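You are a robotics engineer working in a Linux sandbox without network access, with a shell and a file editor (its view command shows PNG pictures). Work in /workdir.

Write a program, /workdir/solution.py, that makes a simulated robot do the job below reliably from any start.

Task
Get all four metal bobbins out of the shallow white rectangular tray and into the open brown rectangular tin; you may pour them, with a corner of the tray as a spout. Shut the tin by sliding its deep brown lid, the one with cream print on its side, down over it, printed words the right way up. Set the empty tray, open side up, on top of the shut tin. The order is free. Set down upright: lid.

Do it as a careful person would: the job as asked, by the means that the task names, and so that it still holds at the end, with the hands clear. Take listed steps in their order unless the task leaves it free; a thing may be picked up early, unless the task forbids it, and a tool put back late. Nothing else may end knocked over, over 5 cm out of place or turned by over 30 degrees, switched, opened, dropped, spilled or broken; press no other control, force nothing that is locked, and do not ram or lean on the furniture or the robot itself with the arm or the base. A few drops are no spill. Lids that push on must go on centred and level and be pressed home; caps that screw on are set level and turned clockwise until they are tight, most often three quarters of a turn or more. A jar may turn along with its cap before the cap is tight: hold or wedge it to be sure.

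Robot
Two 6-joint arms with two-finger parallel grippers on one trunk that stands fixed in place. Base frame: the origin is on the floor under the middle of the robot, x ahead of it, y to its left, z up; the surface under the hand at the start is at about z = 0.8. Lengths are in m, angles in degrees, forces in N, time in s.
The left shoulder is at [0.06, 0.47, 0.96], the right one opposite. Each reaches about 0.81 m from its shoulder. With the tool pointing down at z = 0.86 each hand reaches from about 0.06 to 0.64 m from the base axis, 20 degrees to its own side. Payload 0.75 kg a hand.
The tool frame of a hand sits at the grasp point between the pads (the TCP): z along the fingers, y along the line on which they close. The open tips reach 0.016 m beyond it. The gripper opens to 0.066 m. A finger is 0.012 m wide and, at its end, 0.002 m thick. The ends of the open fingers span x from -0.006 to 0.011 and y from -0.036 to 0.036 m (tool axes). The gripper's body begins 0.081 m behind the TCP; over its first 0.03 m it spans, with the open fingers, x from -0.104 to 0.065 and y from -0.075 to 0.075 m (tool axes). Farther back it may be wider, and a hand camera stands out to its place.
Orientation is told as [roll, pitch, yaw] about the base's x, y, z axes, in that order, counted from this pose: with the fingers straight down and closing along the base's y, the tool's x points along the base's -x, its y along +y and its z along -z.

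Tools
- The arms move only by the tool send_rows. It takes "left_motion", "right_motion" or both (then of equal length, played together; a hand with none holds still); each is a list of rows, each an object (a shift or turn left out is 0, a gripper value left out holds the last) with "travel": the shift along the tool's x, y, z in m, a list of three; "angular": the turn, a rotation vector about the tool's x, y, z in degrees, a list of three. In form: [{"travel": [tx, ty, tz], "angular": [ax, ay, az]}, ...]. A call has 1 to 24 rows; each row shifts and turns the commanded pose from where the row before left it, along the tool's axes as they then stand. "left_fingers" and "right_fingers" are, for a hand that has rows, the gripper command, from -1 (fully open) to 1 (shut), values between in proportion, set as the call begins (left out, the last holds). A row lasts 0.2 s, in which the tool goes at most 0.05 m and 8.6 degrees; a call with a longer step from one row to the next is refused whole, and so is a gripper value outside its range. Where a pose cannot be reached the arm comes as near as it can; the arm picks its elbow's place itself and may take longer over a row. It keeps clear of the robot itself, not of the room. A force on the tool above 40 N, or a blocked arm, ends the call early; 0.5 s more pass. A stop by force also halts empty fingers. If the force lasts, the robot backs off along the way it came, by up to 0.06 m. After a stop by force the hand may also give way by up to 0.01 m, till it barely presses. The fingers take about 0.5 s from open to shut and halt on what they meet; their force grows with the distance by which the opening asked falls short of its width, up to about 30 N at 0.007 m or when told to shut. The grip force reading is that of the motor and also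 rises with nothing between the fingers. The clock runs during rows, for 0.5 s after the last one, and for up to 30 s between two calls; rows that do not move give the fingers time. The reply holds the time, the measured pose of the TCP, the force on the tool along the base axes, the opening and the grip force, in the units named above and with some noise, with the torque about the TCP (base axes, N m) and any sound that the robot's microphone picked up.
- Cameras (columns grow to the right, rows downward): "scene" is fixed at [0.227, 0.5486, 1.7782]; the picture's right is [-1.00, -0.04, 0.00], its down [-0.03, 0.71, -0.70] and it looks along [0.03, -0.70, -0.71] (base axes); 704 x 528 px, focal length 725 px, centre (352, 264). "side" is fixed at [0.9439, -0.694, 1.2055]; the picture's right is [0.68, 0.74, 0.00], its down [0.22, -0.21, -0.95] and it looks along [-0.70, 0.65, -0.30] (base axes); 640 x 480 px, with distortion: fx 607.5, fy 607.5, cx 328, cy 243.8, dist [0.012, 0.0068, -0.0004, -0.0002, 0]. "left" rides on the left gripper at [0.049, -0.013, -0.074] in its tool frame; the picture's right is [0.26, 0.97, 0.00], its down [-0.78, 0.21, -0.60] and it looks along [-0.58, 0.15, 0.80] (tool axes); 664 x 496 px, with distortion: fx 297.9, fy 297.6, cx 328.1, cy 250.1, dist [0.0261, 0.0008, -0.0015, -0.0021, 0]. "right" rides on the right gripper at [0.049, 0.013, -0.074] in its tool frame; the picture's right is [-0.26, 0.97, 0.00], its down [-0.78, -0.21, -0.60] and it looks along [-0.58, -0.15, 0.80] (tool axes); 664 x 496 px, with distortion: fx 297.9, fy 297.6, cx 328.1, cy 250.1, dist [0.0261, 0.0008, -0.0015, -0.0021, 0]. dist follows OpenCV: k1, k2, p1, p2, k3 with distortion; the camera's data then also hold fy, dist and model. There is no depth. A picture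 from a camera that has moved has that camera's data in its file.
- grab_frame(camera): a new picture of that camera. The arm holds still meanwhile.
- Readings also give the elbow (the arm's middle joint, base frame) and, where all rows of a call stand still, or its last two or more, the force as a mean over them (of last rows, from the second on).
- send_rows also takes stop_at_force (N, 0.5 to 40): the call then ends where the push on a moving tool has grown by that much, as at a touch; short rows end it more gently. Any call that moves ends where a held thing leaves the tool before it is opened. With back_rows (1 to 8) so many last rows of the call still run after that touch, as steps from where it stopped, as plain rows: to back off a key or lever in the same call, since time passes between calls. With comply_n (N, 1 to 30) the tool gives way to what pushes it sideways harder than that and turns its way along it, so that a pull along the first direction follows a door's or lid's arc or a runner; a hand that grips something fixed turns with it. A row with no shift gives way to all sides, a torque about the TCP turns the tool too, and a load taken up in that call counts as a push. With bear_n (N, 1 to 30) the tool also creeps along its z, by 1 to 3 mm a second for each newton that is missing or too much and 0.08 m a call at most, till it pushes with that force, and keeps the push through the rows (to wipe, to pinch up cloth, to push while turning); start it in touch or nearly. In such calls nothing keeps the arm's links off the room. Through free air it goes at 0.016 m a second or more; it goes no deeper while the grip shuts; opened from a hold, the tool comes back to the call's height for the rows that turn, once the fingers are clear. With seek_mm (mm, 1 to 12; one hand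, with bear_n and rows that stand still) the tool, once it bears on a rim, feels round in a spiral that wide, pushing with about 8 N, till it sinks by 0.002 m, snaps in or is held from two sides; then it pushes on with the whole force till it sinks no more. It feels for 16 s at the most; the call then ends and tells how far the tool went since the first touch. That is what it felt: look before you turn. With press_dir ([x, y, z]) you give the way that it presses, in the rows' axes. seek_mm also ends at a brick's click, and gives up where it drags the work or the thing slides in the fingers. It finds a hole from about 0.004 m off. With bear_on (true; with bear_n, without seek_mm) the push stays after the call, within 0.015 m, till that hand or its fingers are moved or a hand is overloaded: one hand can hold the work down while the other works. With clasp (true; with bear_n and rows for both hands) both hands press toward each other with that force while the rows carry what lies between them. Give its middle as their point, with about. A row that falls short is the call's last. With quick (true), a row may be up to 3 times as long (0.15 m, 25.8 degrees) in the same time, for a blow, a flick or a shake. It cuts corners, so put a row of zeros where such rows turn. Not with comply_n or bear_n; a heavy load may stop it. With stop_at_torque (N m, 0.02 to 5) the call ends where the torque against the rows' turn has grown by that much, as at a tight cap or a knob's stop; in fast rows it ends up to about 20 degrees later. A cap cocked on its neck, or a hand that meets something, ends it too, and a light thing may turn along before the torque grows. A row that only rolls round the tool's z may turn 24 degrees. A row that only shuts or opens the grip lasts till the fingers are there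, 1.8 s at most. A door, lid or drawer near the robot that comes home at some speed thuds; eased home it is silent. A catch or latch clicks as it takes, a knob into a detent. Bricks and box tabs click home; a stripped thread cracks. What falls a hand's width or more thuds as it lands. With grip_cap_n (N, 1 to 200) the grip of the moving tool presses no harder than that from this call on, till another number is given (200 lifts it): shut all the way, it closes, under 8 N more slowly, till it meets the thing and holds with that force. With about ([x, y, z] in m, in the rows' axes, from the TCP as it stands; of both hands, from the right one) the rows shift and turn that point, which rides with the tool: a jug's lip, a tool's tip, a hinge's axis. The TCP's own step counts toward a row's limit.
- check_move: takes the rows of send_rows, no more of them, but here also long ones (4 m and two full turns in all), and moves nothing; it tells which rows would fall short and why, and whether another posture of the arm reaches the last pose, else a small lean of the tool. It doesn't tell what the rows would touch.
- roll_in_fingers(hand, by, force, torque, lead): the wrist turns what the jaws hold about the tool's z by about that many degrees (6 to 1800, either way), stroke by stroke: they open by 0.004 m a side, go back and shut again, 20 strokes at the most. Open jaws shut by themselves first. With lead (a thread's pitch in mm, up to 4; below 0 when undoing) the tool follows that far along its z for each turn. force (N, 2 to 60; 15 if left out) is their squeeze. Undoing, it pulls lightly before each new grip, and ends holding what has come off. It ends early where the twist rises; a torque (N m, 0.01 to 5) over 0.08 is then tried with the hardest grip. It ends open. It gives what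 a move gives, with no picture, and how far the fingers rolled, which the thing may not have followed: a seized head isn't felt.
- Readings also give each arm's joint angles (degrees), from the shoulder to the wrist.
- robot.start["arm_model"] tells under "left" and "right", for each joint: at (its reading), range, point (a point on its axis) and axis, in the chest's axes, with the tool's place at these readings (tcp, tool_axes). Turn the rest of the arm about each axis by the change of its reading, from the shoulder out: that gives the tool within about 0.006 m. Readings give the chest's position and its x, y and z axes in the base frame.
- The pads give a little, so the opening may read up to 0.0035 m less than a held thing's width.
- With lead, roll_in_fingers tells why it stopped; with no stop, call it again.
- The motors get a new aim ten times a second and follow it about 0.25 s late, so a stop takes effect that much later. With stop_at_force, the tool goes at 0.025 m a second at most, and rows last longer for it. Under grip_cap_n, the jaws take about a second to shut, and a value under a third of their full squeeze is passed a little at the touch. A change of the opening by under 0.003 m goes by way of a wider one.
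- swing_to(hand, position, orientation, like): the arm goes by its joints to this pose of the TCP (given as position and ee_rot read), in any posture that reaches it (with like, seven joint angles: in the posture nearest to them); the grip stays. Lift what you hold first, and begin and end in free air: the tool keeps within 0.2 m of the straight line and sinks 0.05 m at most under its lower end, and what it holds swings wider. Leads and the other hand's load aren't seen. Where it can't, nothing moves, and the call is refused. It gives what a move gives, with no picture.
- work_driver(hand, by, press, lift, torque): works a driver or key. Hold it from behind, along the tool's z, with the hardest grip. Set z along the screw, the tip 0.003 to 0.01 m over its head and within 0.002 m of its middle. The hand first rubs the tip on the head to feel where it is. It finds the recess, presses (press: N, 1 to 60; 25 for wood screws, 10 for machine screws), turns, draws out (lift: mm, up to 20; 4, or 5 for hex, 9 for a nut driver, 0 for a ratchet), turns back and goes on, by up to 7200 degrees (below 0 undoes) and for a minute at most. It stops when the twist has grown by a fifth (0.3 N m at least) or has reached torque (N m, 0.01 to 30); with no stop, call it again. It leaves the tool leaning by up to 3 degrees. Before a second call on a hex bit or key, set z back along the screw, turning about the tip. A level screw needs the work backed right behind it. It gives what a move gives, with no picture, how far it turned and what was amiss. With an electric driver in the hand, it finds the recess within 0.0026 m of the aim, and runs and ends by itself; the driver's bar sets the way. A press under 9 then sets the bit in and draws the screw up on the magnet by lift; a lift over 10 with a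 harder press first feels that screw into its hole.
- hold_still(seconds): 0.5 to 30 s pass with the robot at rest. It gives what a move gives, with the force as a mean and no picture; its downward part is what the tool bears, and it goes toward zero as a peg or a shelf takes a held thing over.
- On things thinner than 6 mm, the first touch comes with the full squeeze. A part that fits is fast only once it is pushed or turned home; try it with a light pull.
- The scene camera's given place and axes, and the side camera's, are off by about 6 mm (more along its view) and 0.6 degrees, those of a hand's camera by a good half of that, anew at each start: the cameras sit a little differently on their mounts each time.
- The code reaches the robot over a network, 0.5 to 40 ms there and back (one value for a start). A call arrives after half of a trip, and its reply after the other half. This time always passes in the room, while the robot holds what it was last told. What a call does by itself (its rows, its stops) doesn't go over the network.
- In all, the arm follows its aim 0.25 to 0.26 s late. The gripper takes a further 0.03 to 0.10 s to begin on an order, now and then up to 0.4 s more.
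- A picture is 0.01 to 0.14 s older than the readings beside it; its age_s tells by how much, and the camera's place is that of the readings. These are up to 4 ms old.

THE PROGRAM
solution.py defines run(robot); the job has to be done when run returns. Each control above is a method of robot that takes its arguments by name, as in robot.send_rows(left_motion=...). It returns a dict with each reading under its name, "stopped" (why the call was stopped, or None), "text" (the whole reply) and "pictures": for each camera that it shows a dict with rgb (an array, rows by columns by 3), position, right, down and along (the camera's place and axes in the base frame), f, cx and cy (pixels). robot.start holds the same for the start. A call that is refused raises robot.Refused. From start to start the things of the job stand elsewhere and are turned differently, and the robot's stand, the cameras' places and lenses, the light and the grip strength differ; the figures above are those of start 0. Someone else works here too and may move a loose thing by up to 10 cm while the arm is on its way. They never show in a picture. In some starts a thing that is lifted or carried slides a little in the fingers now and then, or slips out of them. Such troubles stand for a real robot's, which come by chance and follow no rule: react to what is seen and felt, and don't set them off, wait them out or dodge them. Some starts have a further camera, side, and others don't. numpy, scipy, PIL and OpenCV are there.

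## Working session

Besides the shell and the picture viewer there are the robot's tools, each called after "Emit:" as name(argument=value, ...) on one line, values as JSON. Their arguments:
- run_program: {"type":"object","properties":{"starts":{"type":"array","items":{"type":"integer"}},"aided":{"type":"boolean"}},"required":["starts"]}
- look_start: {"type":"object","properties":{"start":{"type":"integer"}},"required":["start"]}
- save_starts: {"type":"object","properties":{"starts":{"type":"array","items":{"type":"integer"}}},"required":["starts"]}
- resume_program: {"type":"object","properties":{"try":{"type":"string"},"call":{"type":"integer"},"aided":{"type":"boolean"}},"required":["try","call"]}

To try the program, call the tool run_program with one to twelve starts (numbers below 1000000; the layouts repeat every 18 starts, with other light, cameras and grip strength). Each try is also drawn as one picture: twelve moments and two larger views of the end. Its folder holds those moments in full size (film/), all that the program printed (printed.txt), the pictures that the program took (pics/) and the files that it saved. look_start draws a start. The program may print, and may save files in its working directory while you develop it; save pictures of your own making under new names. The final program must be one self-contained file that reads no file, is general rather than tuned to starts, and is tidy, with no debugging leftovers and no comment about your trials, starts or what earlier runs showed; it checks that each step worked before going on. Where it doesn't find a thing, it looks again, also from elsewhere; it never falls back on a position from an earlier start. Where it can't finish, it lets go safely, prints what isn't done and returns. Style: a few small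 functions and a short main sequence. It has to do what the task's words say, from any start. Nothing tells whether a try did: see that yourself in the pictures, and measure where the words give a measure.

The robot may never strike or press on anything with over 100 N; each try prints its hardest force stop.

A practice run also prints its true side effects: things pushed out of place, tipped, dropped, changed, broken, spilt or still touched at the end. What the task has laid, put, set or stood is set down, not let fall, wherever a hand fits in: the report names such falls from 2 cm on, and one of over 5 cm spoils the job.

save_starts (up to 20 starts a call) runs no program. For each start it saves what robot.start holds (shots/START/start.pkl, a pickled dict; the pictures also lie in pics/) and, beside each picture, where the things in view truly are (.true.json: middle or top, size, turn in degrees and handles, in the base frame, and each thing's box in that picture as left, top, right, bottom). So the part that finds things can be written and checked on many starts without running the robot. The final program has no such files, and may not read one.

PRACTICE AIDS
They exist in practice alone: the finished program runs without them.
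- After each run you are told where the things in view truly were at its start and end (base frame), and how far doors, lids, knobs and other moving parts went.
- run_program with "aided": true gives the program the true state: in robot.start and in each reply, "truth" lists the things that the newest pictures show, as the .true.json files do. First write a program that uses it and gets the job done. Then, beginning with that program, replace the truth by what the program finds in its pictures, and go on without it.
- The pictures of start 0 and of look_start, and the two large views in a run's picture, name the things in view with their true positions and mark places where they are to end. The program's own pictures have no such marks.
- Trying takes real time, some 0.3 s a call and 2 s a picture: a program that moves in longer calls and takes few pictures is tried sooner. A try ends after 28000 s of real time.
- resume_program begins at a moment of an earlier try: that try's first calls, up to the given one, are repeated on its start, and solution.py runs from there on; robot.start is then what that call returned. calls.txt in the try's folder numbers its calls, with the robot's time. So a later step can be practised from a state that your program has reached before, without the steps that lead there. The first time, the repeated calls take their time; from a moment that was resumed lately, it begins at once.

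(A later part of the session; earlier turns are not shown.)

```bash
cd /workdir && ls && ls runs && cat runs/006_start12/printed.txt | cut -c1-220 | head -300
```

```text
dev
pics
runs
shots
solution.py
src
start0
002_start1
003_start12
003_start4
004_start12
005_start12
006_start12
   spot 4 right tin True share 0.80 at [  0.38  -0.07 131.43] moved 385.1 true err [-0.5 -2.1] -1.6
   spot 6 right tin False share 0.78 at [  0.38  -0.07 131.43] moved 0.0 true err [-0.5 -2.1] -1.6
   spot 8 right tin True share 1.00 at [  0.38  -0.07 131.2 ] moved 1.3 true err [ 0.7 -2.1] -1.8
   spot 11 right lid True share 0.92 at [ 0.33 -0.32 66.78] moved 461.0 true err [-0.1 -1.8] -2.2
   spot 13 right lid True share 0.85 at [ 0.33 -0.32 67.11] moved 3.2 true err [-3.2 -2.5] -1.9
   spot 15 right lid True share 0.96 at [ 0.33 -0.32 67.05] moved 1.7 true err [-4.8 -2.3] -1.9
   spot 15 right tin True share 0.82 at [  0.38  -0.07 132.65] moved 2.8 true err [-3.2 -0.4] -0.4
   spot 19 left tray True share 0.99 at [ 0.28  0.07 93.09] moved 291.1 true err [3.5 5.8] 3.1
[-0.02  0.15  0.24  0.96  0.11 -1.1   0.54  0.  ]
   spot 22 right lid True share 0.88 at [ 0.33 -0.32 68.3 ] moved 0.3 true err [-3.5  0.2] -0.7
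   spot 24 right lid True share 0.99 at [ 0.33 -0.32 68.34] moved 0.4 true err [-3.1  0.3] -0.7
      g25 z 0.923 err [-0.2  0.9 -0.6] [ 0.3 -0.1  0.3] F 7.3 
      g26 z 0.906 err [ 0.3  0.5 -0.1] [-0.1 -0.3  0.2] F 6.4 
      g27 z 0.891 err [0.3 1.3 1.8] [0.1 0.1 0.3] F 5.6 
      g28 z 0.877 err [-0.3 -0.5 -1.2] [0.1 0.1 0.2] F 7.2 
      g29 z 0.863 err [-0.1 -0.5  0.9] [ 0.1  0.2 -0.1] F 7.7 
width 0.0568
      g31 z 0.869 err [-3.  -1.4 -1.5] [-0.4  0.4 -0.1] F -9.7 
      g32 z 0.881 err [-0.8  0.7 -0.7] [-0.   0.4  0. ] F -12.1 
      g33 z 0.898 err [-1.5 -1.1 -0.6] [0.1 0.3 0.2] F -10.2 
   spot 37 right tin True share 0.84 at [  0.38  -0.07 132.69] moved 0.5 true err [-3.2 -0.2] -0.3
=== trial 0 0 0 0 True True [ 0.66 -0.91 -0.52 -0.25  0.37  0.12]
signs [-1.  1.] [-0.16  0.99  0.  ]
      g40 z 0.973 err [2.5 3.6 3.4] [ 0.5 -0.3  0. ] F 6.7 rel [-17.1  24.2 116. ] dyaw 0.0 tilt 15 0 tin [0.379, -0.069, 0.837]
      g41 z 0.958 err [ 0.1 -2.   0.3] [ 0.1 -0.1  0. ] F 6.3 rel [-17.2  25.6  98. ] dyaw 0.0 tilt 14 0 tin [0.379, -0.069, 0.837]
      g42 z 0.948 err [-1.  -0.6 -1.8] [-0.2  0.2  0.2] F -2.1 rel [-13.5  22.2  87. ] dyaw 0.0 tilt 14 0 tin [0.379, -0.069, 0.837]
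      g43 z 0.943 err [-1.1 -0.7 -2.2] [-0.2  0.4  0.3] F -3.0 rel [-10.5  18.   81. ] dyaw 0.0 tilt 14 0 tin [0.379, -0.069, 0.837]
      g44 z 0.942 err [-0.9  0.4 -0.1] [ 0.1 -0.1 -0.2] F -2.9 rel [-7.6 13.9 83. ] dyaw 0.0 tilt 14 0 tin [0.379, -0.069, 0.837]
      g45 z 0.942 err [ 0.7 -0.5  0. ] [ 0.1 -0.2 -0.3] F -5.4 rel [-6.   9.7 83. ] dyaw 0.0 tilt 14 0 tin [0.379, -0.069, 0.837]
      g46 z 0.942 err [-0.2 -0.2  0.4] [-0.3  0.3 -0.1] F -5.1 rel [-3.1  7.  84. ] dyaw 0.0 tilt 14 0 tin [0.379, -0.069, 0.837]
      g47 z 0.940 err [-1.4 -0.7 -0.2] [-0.   0.   0.1] F -4.6 rel [-3.   5.6 81. ] dyaw 0.0 tilt 10 0 tin [0.379, -0.068, 0.837]
      g48 z 0.938 err [0.3 0.4 1.7] [-0.1 -0.1 -0.1] F -2.7 rel [-2.1  0.6 80. ] dyaw 0.0 tilt 6 0 tin [0.379, -0.068, 0.837]
      g49 z 0.934 err [-0.5  0.7  1.8] [ 0.5 -0.3  0.2] F -2.0 rel [ 0.  0. 75.] dyaw 0.0 tilt 2 0 tin [0.379, -0.068, 0.838]
      g50 z 0.929 err [0.9 0.1 6.1] [ 0.1  0.  -0. ] F 2.9 rel [ 0.  -1.4 75. ] dyaw 0.0 tilt 1 0 tin [0.379, -0.068, 0.837]
      g51 z 0.921 err [ 4.2  4.2 10.8] [ 0.7 -0.9 -0.1] F 20.8 rel [ 0.1 -4.2 74. ] dyaw 0.0 tilt 2 0 tin [0.379, -0.068, 0.837]
the right hand met something
      g53 z 0.937 err [-1.4 -1.2 -6.8] [-0.8  0.6 -0.1] F -2.7 rel [-0.6 -3.6 72. ] dyaw 0.0 tilt 3 2 tin [0.378, -0.068, 0.838]
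      g54 z 0.949 err [-1.6 -2.  -9. ] [-1.   0.7  0.1] F -6.1 rel [-0.6 -2.1 83. ] dyaw 0.0 tilt 3 0 tin [0.379, -0.068, 0.837]
      g55 z 0.966 err [-0.6 -0.9 -1.9] [-0.5  0.3  0.1] F -10.6 rel [ -0.6  -3.6 107. ] dyaw 0.0 tilt 3 0 tin [0.379, -0.068, 0.837]
   spot 58 right tin True share 0.91 at [  0.37  -0.07 133.39] moved 2.8 true err [-5.9 -0.5] 0.4
=== trial 2 2 0 0 True True [-0.01  0.03  3.52 -0.77 -0.12  0.1 ]
signs [-1.  1.] [-0.15  0.99  0.  ]
      g61 z 0.969 err [3.7 3.6 4.7] [ 0.5 -0.5  0.1] F 7.3 rel [-14.3  24.3 116. ] dyaw 1.0 tilt 11 0 tin [0.379, -0.068, 0.837]
      g62 z 0.954 err [ 1.2 -0.8 -0.5] [ 0.4 -0.4 -0.1] F 6.6 rel [-14.3  25.7  96. ] dyaw 1.0 tilt 11 0 tin [0.379, -0.068, 0.837]
      g63 z 0.944 err [-2.4 -1.1 -3. ] [-0.5  0.4 -0.1] F -4.6 rel [-9.4 25.1 84. ] dyaw 1.0 tilt 10 0 tin [0.379, -0.068, 0.837]
      g64 z 0.939 err [-0.8 -1.  -0.6] [-0.1  0.1 -0. ] F -2.5 rel [-7.8 19.5 81. ] dyaw 1.0 tilt 11 0 tin [0.379, -0.068, 0.837]
      g65 z 0.939 err [ 0.4 -0.3 -0.4] [0.  0.1 0.1] F -5.2 rel [-4.8 15.4 81. ] dyaw 1.0 tilt 11 0 tin [0.379, -0.068, 0.837]
      g66 z 0.939 err [-0.7 -1.1  0. ] [-0.3  0.1  0. ] F -4.9 rel [-3.3 12.6 82. ] dyaw 1.0 tilt 11 0 tin [0.378, -0.067, 0.837]
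      g67 z 0.939 err [-1.  -1.4 -0.8] [-0.2  0.  -0.1] F -2.5 rel [-3.9 10.5 81. ] dyaw 0.0 tilt 11 0 tin [0.377, -0.065, 0.837]
      g68 z 0.937 err [ 0.2  1.  -0.1] [-0.   0.1  0. ] F -4.9 rel [-3.   4.1 80. ] dyaw 1.0 tilt 7 0 tin [0.376, -0.064, 0.837]
      g69 z 0.935 err [ 0.7 -0.7  1.1] [ 0.1 -0.2  0. ] F -4.9 rel [-3.7  3.4 78. ] dyaw 1.0 tilt 4 0 tin [0.376, -0.064, 0.837]
      g70 z 0.930 err [0.7 0.8 1.9] [ 0.  -0.   0.1] F -2.7 rel [-1.5  1.4 74. ] dyaw 0.0 tilt 1 1 tin [0.377, -0.063, 0.838]
      g71 z 0.925 err [ 1.6 -0.1  7.1] [ 0.6 -0.4 -0.2] F 2.6 rel [-1.5  1.4 74. ] dyaw 0.0 tilt 1 1 tin [0.377, -0.063, 0.838]
the right hand met something
      g73 z 0.938 err [-0.5 -0.5 -5.8] [-0.3  0.2  0. ] F -1.7 rel [-1.4 -0.  75. ] dyaw 0.0 tilt 1 0 tin [0.376, -0.064, 0.837]
      g74 z 0.950 err [-3.4 -1.5 -6.9] [-1.2  0.7  0.1] F -9.0 rel [-0.8  2.1 86. ] dyaw 0.0 tilt 2 0 tin [0.376, -0.064, 0.837]
      g75 z 0.967 err [-0.9 -0.2 -2. ] [-0.5  0.1  0.1] F -9.8 rel [ -1.4  -0.  108. ] dyaw 0.0 tilt 1 0 tin [0.376, -0.064, 0.837]
   spot 78 right tin True share 0.91 at [  0.37  -0.07 133.09] moved 4.0 true err [-4.8 -1. ] 0.1
=== trial -2 -2 0 0 True True [ 0.16 -2.4  -0.68 -1.7  -0.31 -0.1 ]
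signs [-1.  1.] [-0.16  0.99  0.  ]
      g81 z 0.970 err [3.6 2.  5.2] [ 0.6 -0.5 -0.1] F 5.6 rel [-20.8  27.6 118. ] dyaw 0.0 tilt 14 0 tin [0.376, -0.064, 0.837]
      g82 z 0.955 err [ 0.5 -0.   0.4] [ 0.2 -0.2 -0. ] F 6.8 rel [-17.9  27.7  98. ] dyaw 0.0 tilt 14 0 tin [0.376, -0.064, 0.837]
      g83 z 0.945 err [-0.1 -0.6 -1.4] [ 0.   0.4 -0.1] F 4.7 rel [-15.8  25.6  86. ] dyaw 0.0 tilt 13 0 tin [0.376, -0.064, 0.837]
      g84 z 0.940 err [-2.5 -1.  -2.1] [-0.3  0.3 -0.1] F -3.3 rel [-11.4  23.   81. ] dyaw 0.0 tilt 13 0 tin [0.376, -0.064, 0.837]
      g85 z 0.940 err [-0.7 -0.4 -0.1] [-0.2  0.1  0. ] F -4.2 rel [-8.4 17.4 83. ] dyaw 0.0 tilt 13 0 tin [0.376, -0.064, 0.837]
      g86 z 0.940 err [-0.6 -2.5  0.2] [-0.2  0.   0.1] F -2.1 rel [-8.3 16.  83. ] dyaw 0.0 tilt 13 0 tin [0.376, -0.064, 0.837]
      g87 z 0.940 err [-0.6  0.6  0.9] [ 0.2 -0.1 -0. ] F -4.6 rel [-3.9 10.5 84. ] dyaw 0.0 tilt 14 0 tin [0.376, -0.064, 0.837]
      g88 z 0.938 err [-0.9  1.4 -0.8] [-0.1  0.2  0.3] F -4.5 rel [-3.1  7.  80. ] dyaw 0.0 tilt 10 0 tin [0.376, -0.063, 0.837]
      g89 z 0.935 err [ 1.8 -1.6 -0.8] [-0.3 -0.1 -0.3] F -5.2 rel [-5.8  4.  77. ] dyaw 0.0 tilt 6 0 tin [0.376, -0.063, 0.837]
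      g90 z 0.931 err [ 0.3 -0.2  1.1] [ 0.2 -0.1 -0. ] F -3.9 rel [-2.9  2.7 75. ] dyaw 0.0 tilt 2 0 tin [0.376, -0.063, 0.837]
      g91 z 0.926 err [-0.9 -0.1 -1.1] [-0.2  0.3 -0. ] F -5.1 rel [-0.   1.4 68. ] dyaw 0.0 tilt 1 0 tin [0.375, -0.064, 0.837]
      g92 z 0.918 err [1.2 1.  2.8] [ 0.  -0.1 -0.1] F 6.3 rel [-1.4 -0.  63. ] dyaw 0.0 tilt 2 0 tin [0.375, -0.064, 0.837]
      g93 z 0.906 err [ 0.4 -0.6  1.6] [ 0.2 -0.3  0.2] F 7.2 rel [-1.4  1.4 50. ] dyaw 0.0 tilt 2 0 tin [0.375, -0.065, 0.837]
      g95 z 0.913 err [-1.1 -2.  -3.4] [-0.7  0.5  0.1] F -8.4 rel [-0.7  0.7 53. ] dyaw 0.0 tilt 1 0 tin [0.374, -0.067, 0.837]
      g96 z 0.925 err [-1.5 -2.9 -5.9] [-0.8  0.6  0.1] F -10.3 rel [-0.7  0.7 62. ] dyaw 0.0 tilt 1 0 tin [0.374, -0.068, 0.837]
      g97 z 0.942 err [-0.5 -1.6 -0.3] [-0.3  0.2 -0.2] F -10.5 rel [-1.4 -0.  85. ] dyaw -1.0 tilt 1 0 tin [0.374, -0.068, 0.837]
   spot 100 right tin True share 0.87 at [  0.37  -0.07 133.83] moved 5.6 true err [-5.6 -1.8] -0.2
=== trial 2 -2 2 0 True True [-0.26 -0.06 -0.24  0.04  0.72  0.04]
signs [-1.  1.] [-0.15  0.99  0.  ]
      g103 z 0.972 err [4.4 4.2 6. ] [ 1.  -0.8 -0. ] F 7.5 rel [-14.6  26.6 121. ] dyaw 0.0 tilt 15 0 tin [0.374, -0.068, 0.837]
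      g104 z 0.957 err [ 0.7 -0.6 -0.1] [ 0.2 -0.  -0.1] F 6.2 rel [-13.9  28.8 100. ] dyaw 0.0 tilt 14 0 tin [0.374, -0.068, 0.837]
      g105 z 0.947 err [-2.6 -1.9 -2.1] [-0.5  0.5 -0.1] F 1.1 rel [-10.4  28.1  88. ] dyaw 0.0 tilt 14 0 tin [0.374, -0.068, 0.837]
      g106 z 0.942 err [-0.3 -0.9 -1.6] [-0.1  0.2 -0.2] F -2.1 rel [-8.9 22.5 84. ] dyaw 0.0 tilt 14 0 tin [0.374, -0.068, 0.837]
      g107 z 0.942 err [-0.7 -1.1 -0.1] [-0.2  0.1  0.4] F -5.2 rel [-5.3 19.  85. ] dyaw 0.0 tilt 14 0 tin [0.374, -0.068, 0.837]
      g108 z 0.942 err [-0.3 -0.3 -0.2] [-0.1  0.2 -0.2] F -4.4 rel [-2.4 14.8 85. ] dyaw 0.0 tilt 14 0 tin [0.374, -0.068, 0.837]
      g109 z 0.942 err [-0.2  0.3  0.1] [-0.1 -0.2 -0.2] F -4.9 rel [-0.2 11.3 85. ] dyaw 0.0 tilt 14 0 tin [0.374, -0.068, 0.837]
      g110 z 0.940 err [-1.5 -0.3  1. ] [ 0.2 -0.1  0.1] F -3.0 rel [ 1.2  9.9 84. ] dyaw 0.0 tilt 11 0 tin [0.374, -0.068, 0.837]
      g111 z 0.938 err [ 0.6 -0.5  0.7] [-0.   0.2 -0. ] F -3.9 rel [ 0.6  5.  81. ] dyaw 0.0 tilt 6 0 tin [0.374, -0.068, 0.837]
      g112 z 0.933 err [-0.2 -0.1  0.1] [-0.1 -0.1  0.1] F -2.7 rel [ 2.8  2.9 75. ] dyaw 0.0 tilt 2 0 tin [0.374, -0.068, 0.838]
      g113 z 0.928 err [0.4 0.6 4.2] [ 0.5  0.  -0. ] F -0.5 rel [ 3.5  2.2 74. ] dyaw 0.0 tilt 2 0 tin [0.374, -0.068, 0.838]
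      g114 z 0.920 err [ 1.2  2.8 11.9] [ 0.7 -0.6  0.1] F 21.1 rel [ 3.5  2.2 74. ] dyaw 0.0 tilt 3 1 tin [0.374, -0.067, 0.838]
the right hand met something
      g116 z 0.938 err [-0.6 -1.4 -6.2] [-0.6  0.4 -0.1] F 2.0 rel [ 3.5  2.2 75. ] dyaw 0.0 tilt 2 0 tin [0.374, -0.068, 0.837]
      g117 z 0.950 err [-1.  -1.8 -8.7] [-1.2  0.7  0.2] F -7.3 rel [ 3.5  2.2 85. ] dyaw 0.0 tilt 2 0 tin [0.374, -0.068, 0.837]
      g118 z 0.967 err [-1.3 -0.2  0.1] [-0.1  0.1  0.2] F -11.0 rel [  4.9   2.2 110. ] dyaw 0.0 tilt 3 0 tin [0.374, -0.068, 0.837]
   spot 121 right tin True share 0.95 at [  0.37  -0.07 134.11] moved 0.8 true err [-4.7 -1.8] 0.1
=== trial 0 0 -2 1.5 True True [ 1.26  0.24  0.83  0.52 -1.13 -0.33]
signs [-1.  1.] [-0.14  0.99  0.  ]
      g124 z 0.968 err [3.1 2.  3.7] [ 0.6 -0.5 -0.1] F 5.9 rel [-18.8  25.1 115. ] dyaw 2.0 tilt 15 0 tin [0.374, -0.068, 0.837]
      g125 z 0.953 err [0.3 0.8 2.8] [ 0.4 -0.1 -0.2] F 6.3 rel [-16.   25.2  99. ] dyaw 2.0 tilt 15 0 tin [0.374, -0.068, 0.837]
      g126 z 0.943 err [ 0.3 -0.5 -0.8] [-0.1  0.2 -0.1] F 5.2 rel [-14.5  22.4  85. ] dyaw 2.0 tilt 14 0 tin [0.374, -0.068, 0.837]
      g127 z 0.938 err [-1.1 -1.4 -1.9] [-0.5  0.2  0.3] F -2.6 rel [-10.2  19.6  79. ] dyaw 2.0 tilt 14 0 tin [0.374, -0.068, 0.837]
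      g128 z 0.937 err [0.3 0.5 0.2] [ 0.2 -0.3 -0.1] F -4.1 rel [-7.3 14.  81. ] dyaw 2.0 tilt 15 0 tin [0.374, -0.068, 0.837]
      g129 z 0.937 err [-1.2 -1.5 -0.2] [-0.1  0.2 -0.1] F -3.9 rel [-5.2 13.3 81. ] dyaw 2.0 tilt 15 0 tin [0.374, -0.068, 0.837]
      g130 z 0.937 err [ 0.1 -0.5 -0. ] [-0.4  0.2  0.3] F -5.1 rel [-2.8  9.9 81. ] dyaw 1.0 tilt 14 0 tin [0.375, -0.067, 0.837]
      g131 z 0.935 err [-1.7 -1.4 -0.6] [-0.3  0.3 -0.2] F -4.9 rel [-2.8  8.5 78. ] dyaw 1.0 tilt 11 0 tin [0.374, -0.066, 0.837]
      g132 z 0.933 err [-0.6 -0.3 -0.3] [-0.  0. -0.] F -5.6 rel [-2.1  4.9 76. ] dyaw 1.0 tilt 7 0 tin [0.374, -0.065, 0.837]
      g133 z 0.929 err [-0.4  0.5 -0. ] [-0.1 -0.   0. ] F -4.6 rel [-0.7  2.1 72. ] dyaw 1.0 tilt 3 0 tin [0.374, -0.065, 0.837]
      g134 z 0.923 err [ 0.  -0.   0.2] [ 0.1  0.3 -0. ] F -5.3 rel [-1.4  1.4 66. ] dyaw 0.0 tilt 2 0 tin [0.373, -0.065, 0.837]
      g135 z 0.915 err [0.7 2.1 2.1] [ 0.3 -0.1 -0.1] F 6.1 rel [-0.7  2.1 60. ] dyaw 0.0 tilt 2 0 tin [0.374, -0.064, 0.837]
      g136 z 0.903 err [0.1 0.2 0.6] [-0.2 -0.4  0.3] F 2.6 rel [-0.7  0.7 46. ] dyaw 0.0 tilt 2 0 tin [0.373, -0.066, 0.838]
      g138 z 0.910 err [-1.5 -1.4 -2.1] [-0.6  0.5  0. ] F -8.1 rel [ 0.  0. 51.] dyaw 0.0 tilt 1 0 tin [0.371, -0.068, 0.837]
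      g139 z 0.922 err [-2.1 -2.  -6.6] [-0.8  0.6 -0.1] F -9.9 rel [-0.7  0.7 58. ] dyaw 0.0 tilt 1 0 tin [0.371, -0.068, 0.837]
      g140 z 0.939 err [-0.7 -0.3 -0.4] [-0.2  0.2 -0. ] F -10.1 rel [-0.7 -0.7 82. ] dyaw 0.0 tilt 1 0 tin [0.371, -0.068, 0.837]
   spot 143 right tin True share 0.93 at [  0.37  -0.07 136.26] moved 2.8 true err [-4.4 -1.1] 0.3
=== trial -2 2 0 -1.5 True True [-0.5   0.24 -0.39  0.1   0.06 -0.04]
signs [-1.  1.] [-0.11  0.99  0.  ]
      g146 z 0.970 err [0.9 0.8 1.4] [ 0.1 -0.1 -0. ] F 7.5 rel [-19.4  25.8 115. ] dyaw -1.0 tilt 15 0 tin [0.371, -0.068, 0.837]
      g147 z 0.955 err [1.5 0.  0.2] [ 0.1 -0.2 -0.1] F 6.5 rel [-18.   22.9  99. ] dyaw -1.0 tilt 15 0 tin [0.371, -0.068, 0.837]
      g148 z 0.945 err [-1.1 -0.7 -2.6] [-0.4  0.4 -0. ] F 4.4 rel [-13.8  21.5  86. ] dyaw -1.0 tilt 14 0 tin [0.371, -0.068, 0.837]
      g149 z 0.940 err [-1.  -2.3 -1.2] [-0.4  0.3 -0. ] F -2.3 rel [-12.4  18.6  82. ] dyaw -1.0 tilt 14 0 tin [0.371, -0.068, 0.837]
      g150 z 0.940 err [ 0.3  1.  -0.5] [ 0.2 -0.   0. ] F -2.6 rel [-8.3 11.5 83. ] dyaw -1.0 tilt 15 0 tin [0.371, -0.068, 0.837]
      g151 z 0.940 err [-0.8 -2.3  0.5] [-0.3  0.2 -0. ] F -3.9 rel [-7.6 10.7 84. ] dyaw -1.0 tilt 14 0 tin [0.371, -0.068, 0.837]
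      g152 z 0.940 err [-0.4 -0.4 -1.6] [-0.3  0.3 -0. ] F -1.4 rel [-4.7  7.9 82. ] dyaw -2.0 tilt 14 0 tin [0.372, -0.067, 0.837]
      g153 z 0.938 err [-1.1 -1.5 -0.4] [-0.   0.1 -0.1] F -4.7 rel [-4.7  6.5 81. ] dyaw -2.0 tilt 11 0 tin [0.372, -0.066, 0.837]
      g154 z 0.935 err [0.1 0.6 1.9] [-0.  -0.1 -0.1] F -3.8 rel [-2.8  1.5 80. ] dyaw -2.0 tilt 7 0 tin [0.372, -0.066, 0.837]
      g155 z 0.931 err [-0.3  0.5  1. ] [ 0.2 -0.1  0.2] F -2.8 rel [-1.4  1.5 75. ] dyaw -2.0 tilt 3 0 tin [0.373, -0.065, 0.838]
      g156 z 0.926 err [-0.4  2.2  4.9] [ 0.3 -0.1  0.2] F 0.5 rel [ 0.7  0.7 73. ] dyaw -1.0 tilt 2 1 tin [0.374, -0.064, 0.838]
      g157 z 0.918 err [4.  6.  9.5] [ 1.2 -1.1  0.3] F 17.1 rel [ 0.  0. 69.] dyaw 0.0 tilt 5 7 tin [0.376, -0.061, 0.84]
the right hand met something
      g159 z 0.933 err [-0.2 -2.8 -6.7] [-0.6  0.5 -0.3] F -3.0 rel [ 0.7 -0.7 68. ] dyaw -1.0 tilt 5 9 tin [0.376, -0.065, 0.841]
      g160 z 0.945 err [ 0.5 -2.1 -6.1] [-1.   0.6  0. ] F -10.2 rel [ 0.7  0.7 85. ] dyaw 0.0 tilt 4 0 tin [0.378, -0.063, 0.837]
      g161 z 0.962 err [-0.5 -0.1  1.4] [0.  0.2 0.2] F -6.0 rel [  2.1   0.7 109. ] dyaw 1.0 tilt 5 0 tin [0.378, -0.063, 0.837]
   spot 164 right tin True share 0.89 at [  0.37  -0.07 135.27] moved 7.8 true err [-4.9 -1.7] 0.3
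=== trial -3 -3 0 0 True True [ 0.75  0.96  2.17  1.48 -0.5   0.19]
signs [-1.  1.] [-0.12  0.99  0.  ]
      g167 z 0.968 err [2.6 2.4 3.8] [ 0.3 -0.2  0.3] F 6.4 rel [-20.5  29.  117. ] dyaw 1.0 tilt 16 0 tin [0.378, -0.063, 0.837]
      g168 z 0.953 err [ 1.4 -1.3  0.5] [ 0.2 -0.3  0. ] F 6.5 rel [-19.8  28.3  99. ] dyaw 1.0 tilt 16 0 tin [0.378, -0.063, 0.837]
      g169 z 0.943 err [-1.4 -1.6 -3.1] [-0.4  0.3 -0. ] F 1.6 rel [-16.3  27.6  86. ] dyaw 0.0 tilt 15 0 tin [0.378, -0.063, 0.837]
      g170 z 0.938 err [ 0.5 -0.1 -1.6] [-0.1  0.1 -0.1] F -2.4 rel [-12.7  21.2  82. ] dyaw 0.0 tilt 15 0 tin [0.378, -0.063, 0.837]
      g171 z 0.938 err [-1.2 -1.3 -0.6] [ 0.   0.1 -0.2] F -4.2 rel [-10.6  19.1  83. ] dyaw 0.0 tilt 15 0 tin [0.378, -0.063, 0.837]
      g172 z 0.938 err [-0.5  0.3  0.1] [-0.2  0.1 -0. ] F -5.2 rel [-7.1 14.1 84. ] dyaw 0.0 tilt 15 0 tin [0.378, -0.063, 0.837]
      g173 z 0.938 err [-0.5 -0.3 -0.2] [-0.2  0.1 -0. ] F -4.5 rel [-4.9 12.  83. ] dyaw 0.0 tilt 15 0 tin [0.378, -0.063, 0.837]
      g174 z 0.935 err [-0.2 -0.7  0.2] [-0.1 -0.2  0. ] F -4.9 rel [-4.2  8.5 82. ] dyaw 1.0 tilt 12 0 tin [0.378, -0.063, 0.837]
      g175 z 0.933 err [ 0.8 -1.3  0.2] [-0.2  0.2  0.1] F -5.1 rel [-4.9  4.9 79. ] dyaw 1.0 tilt 7 0 tin [0.378, -0.063, 0.837]
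      g176 z 0.929 err [-0.2 -0.6  0.9] [ 0.  -0.2 -0.2] F -4.5 rel [-2.1  3.5 76. ] dyaw 0.0 tilt 4 0 tin [0.378, -0.063, 0.837]
      g177 z 0.923 err [-0.8  0.3 -1.3] [-0.1  0.3  0.2] F -5.1 rel [-1.4  1.4 68. ] dyaw 1.0 tilt 3 0 tin [0.376, -0.063, 0.837]
      g178 z 0.915 err [0.5 1.2 1.8] [-0.1 -0.1 -0. ] F 6.6 rel [-1.4  1.4 63. ] dyaw -1.0 tilt 3 0 tin [0.377, -0.063, 0.837]
      g179 z 0.903 err [ 0.9 -0.7  1.2] [ 0.2 -0.1 -0.1] F 5.5 rel [-1.4  1.4 50. ] dyaw 0.0 tilt 3 0 tin [0.377, -0.065, 0.837]
      g181 z 0.911 err [-1.9 -2.5 -2.5] [-0.6  0.5  0. ] F -7.3 rel [-1.4  1.4 54. ] dyaw 0.0 tilt 3 0 tin [0.376, -0.067, 0.837]
      g182 z 0.923 err [-1.1 -3.  -7.9] [-1.   0.6  0. ] F -8.2 rel [-1.4  1.4 60. ] dyaw 0.0 tilt 2 0 tin [0.376, -0.067, 0.837]
      g183 z 0.940 err [-1.3 -0.8 -0.8] [0.  0.2 0.1] F -10.1 rel [-0.7  0.7 84. ] dyaw 0.0 tilt 3 0 tin [0.376, -0.067, 0.837]
   spot 186 right tin True share 0.92 at [  0.37  -0.07 135.51] moved 5.1 true err [-5.4 -2.2] 0.5
=== trial 3.5 3.5 0 0 True True [-2.01  0.46  0.62  0.45  1.69 -0.05]
signs [-1.  1.] [-0.12  0.99  0.  ]
      g189 z 0.967 err [4.5 3.3 4.2] [ 0.5 -0.5 -0.3] F 6.9 rel [-14.1  21.2 117. ] dyaw 1.0 tilt 15 0 tin [0.376, -0.067, 0.837]
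      g190 z 0.952 err [-0.4 -1.2 -1.5] [ 0.5  0.1 -0.1] F 6.4 rel [-12.7  24.   97. ] dyaw 1.0 tilt 15 0 tin [0.376, -0.067, 0.837]
      g191 z 0.942 err [-2.8 -1.7 -3.5] [-0.3  0.4  0.3] F -1.7 rel [-9.2 23.3 85. ] dyaw 1.0 tilt 14 0 tin [0.376, -0.067, 0.837]
      g192 z 0.937 err [ 0.2  0.2 -0.9] [-0.2 -0.3  0.2] F 0.3 rel [-7.1 15.6 82. ] dyaw 1.0 tilt 15 0 tin [0.376, -0.067, 0.837]
      g193 z 0.937 err [ 1.4 -1.3 -0.2] [-0.1 -0.1  0.1] F -4.2 rel [-5.7 11.3 83. ] dyaw 1.0 tilt 15 0 tin [0.376, -0.067, 0.837]
      g194 z 0.937 err [-0.4  0.5 -0.4] [-0.   0.1 -0.4] F -4.6 rel [-4.2  8.5 83. ] dyaw 0.0 tilt 15 0 tin [0.374, -0.065, 0.837]
      g195 z 0.937 err [0.1 0.7 0.4] [-0.   0.2  0.2] F -4.6 rel [-4.1  8.6 83. ] dyaw 0.0 tilt 15 0 tin [0.375, -0.061, 0.837]
      g196 z 0.935 err [-1.5 -1.4  0.9] [-0.1 -0.2  0. ] F -4.6 rel [-3.4  7.8 82. ] dyaw 0.0 tilt 11 0 tin [0.375, -0.061, 0.837]
      g197 z 0.932 err [0.2 0.5 0. ] [-0.   0.1  0. ] F -2.7 rel [-2.1  2.2 78. ] dyaw 0.0 tilt 7 0 tin [0.375, -0.061, 0.837]
      g198 z 0.928 err [ 0.1  0.5 -2.1] [0.  0.2 0.2] F -5.2 rel [-1.4  1.4 72. ] dyaw 0.0 tilt 4 0 tin [0.375, -0.06, 0.837]
      g199 z 0.923 err [-0.5 -0.   0.7] [-0.2  0.2  0.2] F -5.0 rel [ 0.   1.4 69. ] dyaw 0.0 tilt 2 0 tin [0.375, -0.06, 0.837]
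      g200 z 0.915 err [1.9 1.9 3.6] [ 0.2 -0.5 -0.2] F 5.3 rel [ 0.  0. 64.] dyaw 0.0 tilt 2 0 tin [0.376, -0.06, 0.837]
      g201 z 0.903 err [1.6 0.4 0.9] [ 0.3 -0.  -0.1] F 5.2 rel [-1.4  1.4 50. ] dyaw 0.0 tilt 2 0 tin [0.376, -0.06, 0.837]
      g203 z 0.910 err [-0.8 -1.7 -1.8] [-0.6  0.3  0. ] F -6.5 rel [-1.4  0.  54. ] dyaw 0.0 tilt 1 0 tin [0.375, -0.062, 0.837]
      g204 z 0.922 err [-1.9 -1.7 -6.4] [-0.8  0.7  0. ] F -8.9 rel [-0.7  0.7 61. ] dyaw 0.0 tilt 1 0 tin [0.375, -0.062, 0.837]
      g205 z 0.939 err [-1.2 -1.4 -4.2] [-0.6  0.5  0.1] F -10.2 rel [-0.7  0.7 80. ] dyaw 0.0 tilt 1 0 tin [0.375, -0.062, 0.837]
real 549 cpu 16
```

```bash
cd /workdir && cat src/a_geom.py src/b_arm.py
```

```text
import copy
import itertools
from types import SimpleNamespace

import cv2
import numpy as np
from scipy.spatial.transform import Rotation as Rot

TABLE = 0.8


# ---------------------------------------------------------------- poses

def pose(p=(0, 0, 0), turn=(0, 0, 0)):
    """4x4 pose from a place and a rotation vector in degrees."""
    T = np.eye(4)
    T[:3, :3] = cv2.Rodrigues(np.radians(np.array(turn, float)))[0]
    T[:3, 3] = p
    return T


def nudge(six):
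    return pose(six[:3], six[3:])


def unit(vectors):
    return vectors / (np.linalg.norm(vectors, axis=-1, keepdims=True) + 1e-12)


def inv(T):
    U = np.eye(4)
    U[:3, :3] = T[:3, :3].T
    U[:3, 3] = -T[:3, :3].T @ T[:3, 3]
    return U


def apply(T, points):
    return np.asarray(points) @ T[:3, :3].T + T[:3, 3]


def twist(T):
    """Place and rotation vector (degrees) of a pose, as six numbers."""
    return np.r_[T[:3, 3], Rot.from_matrix(T[:3, :3]).as_rotvec(degrees=True)]


def shifted(T, by):
    return pose(by) @ T


def heading(T):
    return np.degrees(np.arctan2(T[1, 0], T[0, 0]))


def wrap(angle, period=360):
    return (angle + period / 2) % period - period / 2


def ring(length, width, radius, z, n=4):
    """Corner points of a rounded rectangle, counterclockwise."""
    out = []
    for k, (sx, sy) in enumerate([(1, 1), (-1, 1), (-1, -1), (1, -1)]):
        a = np.linspace(0, np.pi / 2, n) + k * np.pi / 2
        out.append(np.c_[sx * (length / 2 - radius) + radius * np.cos(a),
                         sy * (width / 2 - radius) + radius * np.sin(a), np.full(n, z)])
    return np.vstack(out)


# ---------------------------------------------------------------- arms

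JOINTS = [0, 1, 3, 4, 5, 6]
FLIP = np.diag([-1., 1, -1, 1])
OPEN = .066
PINCH = np.array([.0025, 0, .015])  # where the fingertips meet, in the tool frame
# How far a joint's aim leads it while it turns up, and down, and the most that is ever asked.
LEAD_UP = np.array([.08, .15, .15, 0, 0, .15])
LEAD_DOWN = np.array([-.08, -1, 0, -.1, -.1, -.15])
LEAD_MOST = np.array([.7, 3, 2.2, 1.2, 1.5, 1])


class Trouble(Exception):
    """A step did not work out."""


def pinching(place, yaw, lean=(0, 0, 0)):
    """Tool pose with the fingertips at a place: pointing down, turned by yaw, then leant."""
    return pose(place, lean) @ pose(turn=(0, 0, yaw)) @ FLIP @ pose(-PINCH)


class Chain:
    """Kinematics of one arm; angles are in degrees."""

    def __init__(self, start, hand):
        model = start['arm_model'][hand]
        chest = pose(start['chest position'])
        chest[:3, :3] = np.array(start['chest axes']).T
        self.zero = np.array(model['at'])[JOINTS]
        self.limits = np.array(model['range'])[JOINTS]
        self.points = apply(chest, model['point'])[JOINTS]
        axes = np.array(model['axis'])[JOINTS] @ chest[:3, :3].T
        self.axes = axes / np.linalg.norm(axes, axis=1)[:, None]
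        self.tool = pose(apply(chest, model['tcp']))
        self.tool[:3, :3] = Rot.from_matrix(chest[:3, :3] @ np.array(model['tool_axes']).T).as_matrix()

    def links(self, q):
        """Tool pose, and the point and axis of each joint."""
        T, points, axes = np.eye(4), [], []
        for point, axis, angle in zip(self.points, self.axes, q - self.zero):
            points.append(apply(T, point))
            axes.append(T[:3, :3] @ axis)
            turn = pose(turn=axis * angle)
            turn[:3, 3] = point - turn[:3, :3] @ point
            T = T @ turn
        return T @ self.tool, np.array(points), np.array(axes)

    def forward(self, q):
        return self.links(q)[0]

    def inverse(self, goal, q):
        """Joint angles near q that give this tool pose, or None."""
        for _ in range(25):
            T, points, axes = self.links(q)
            miss = np.r_[goal[:3, 3] - T[:3, 3], cv2.Rodrigues(goal[:3, :3] @ T[:3, :3].T)[0][:, 0]]
            if np.abs(miss).max() < 2e-5:
                return q
            J = np.c_[np.cross(axes, T[:3, 3] - points), axes].T
            step = np.degrees(np.linalg.solve(J.T @ J + 1e-7 * np.eye(6), J.T @ miss))
            q = q + step / max(1, np.abs(step).max() / 25)
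        return None


class Arm:
    """One arm, moved by true tool poses; the world knows its errors."""

    def __init__(self, robot, world, hand):
        self.robot, self.world, self.hand = robot, world, hand
        self.chain = Chain(robot.start, hand)
        self.shoulder = self.chain.points[1]
        self.side = 1 if hand == 'left' else -1
        self.read(robot.start)
        self.aim = self.q
        self.opening = OPEN   # as last ordered
        self.load = None      # the box in the fingers and its pose in the tool frame
        self.calibrated = False

    def read(self, reply):
        T = pose(reply[self.hand + '_position'])
        T[:3, :3] = Rot.from_euler('xyz', reply[self.hand + '_ee_rot'], degrees=True).as_matrix() @ FLIP[:3, :3]
        angles = np.array(reply[self.hand + '_joint angles'])[JOINTS]
        finer = self.chain.inverse(T, angles)
        self.q = angles if finer is None else finer
        self.width = reply[self.hand + '_width']
        self.push = reply[self.hand + '_ft_force'][2]

    def pose(self):
        return self.chain.forward(self.q + self.world.joint_errors(self, self.q))

    def outward(self, place):
        return unit((place - self.shoulder) * [1, 1, 0])

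    def solve(self, goal, spare=0):
        """Joint readings that put the tool at the goal, with so many degrees to spare, or None."""
        wrist = apply(goal, [0, 0, -.2]) - self.shoulder
        if np.linalg.norm(wrist) > .602 - spare / 1000:
            return None
        waist = np.degrees(np.arctan2(wrist[1], wrist[0]))
        q = self.chain.inverse(goal, np.array([waist, 20, 75, 0, 90, wrap(waist - heading(goal @ FLIP))]))
        if q is None:
            return None
        q[5] = wrap(q[5])
        q = q - self.world.joint_errors(self, q)
        low, high = self.chain.limits.T
        return q if q[2] > 18 and abs(q[3]) < 80 and np.all((q > low + 3 + spare) & (q < high - 3 - spare)) else None

    def need(self, goal):
        q = self.solve(goal)
        if q is None:
            raise Trouble(f'the {self.hand} arm does not reach')
        return q

    def send(self, aim, pace, **options):
        """Turns the joints evenly to a new aim, by at most `pace` metres a row."""
        change = twist(inv(self.chain.forward(self.aim)) @ self.chain.forward(aim))
        count = int(max(np.linalg.norm(change[:3]) / pace, np.abs(aim - self.aim).max() / (pace * 180))) + 1
        while True:
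            path = [self.chain.forward(q) for q in np.linspace(self.aim, aim, count + 1)]
            steps = np.array([twist(inv(a) @ b) for a, b in zip(path, path[1:])])
            if np.linalg.norm(steps[:, :3], axis=1).max() < .049 and np.linalg.norm(steps[:, 3:], axis=1).max() < 8.4:
                break
            count += 1
        rows = [{'travel': step[:3].tolist(), 'angular': step[3:].tolist()} for step in steps]
        self.aim = aim
        for first in range(0, count, 24):
            reply = self.robot.send_rows(**{self.hand + '_motion': rows[first:first + 24]}, **options)
            self.read(reply)
            if reply['stopped'] or 'out of reach' in reply['text']:
                self.aim = self.q
                raise Trouble(f"the {self.hand} arm was stopped: {reply['stopped'] or 'out of reach'}")

    def travel(self, goal):
        q = self.need(goal)
        self.send(q + np.where(q > self.q, LEAD_UP, LEAD_DOWN), .04 if self.opening else .025)

    def glide(self, goals, slack=.007):
        """Follows near poses closely, making up for friction; gives up where the tool is held back."""
        for goal in goals:
            q = self.need(goal)
            lead = np.clip(self.aim - self.q, -LEAD_MOST, LEAD_MOST)
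            lead = np.where(q - self.q > LEAD_MOST / 10, np.maximum(lead, LEAD_UP), lead)
            lead = np.where(self.q - q > LEAD_MOST / 10, np.minimum(lead, LEAD_DOWN), lead)
            sinking = goal[2, 3] < self.pose()[2, 3]
            self.send(q + lead, .008)
            self.trace(goal)
            if sinking and self.pose()[2, 3] - goal[2, 3] > slack:
                raise Trouble(f'the {self.hand} hand met something')

    def trace(self, goal):
        pass

    def approach(self, goal, way, distances):
        self.glide([shifted(goal, way * distance) for distance in distances])

    def withdraw(self, way, distance):
        start = self.pose()
        self.glide([shifted(start, way * part) for part in (.006, .018, .035) if part < distance])
        self.travel(shifted(start, way * distance))

    def grip(self, opening):
        self.opening = opening
        self.read(self.robot.send_rows(**{self.hand + '_motion': [{}, {}], self.hand + '_fingers': 1 - 2 * opening / OPEN}))
```

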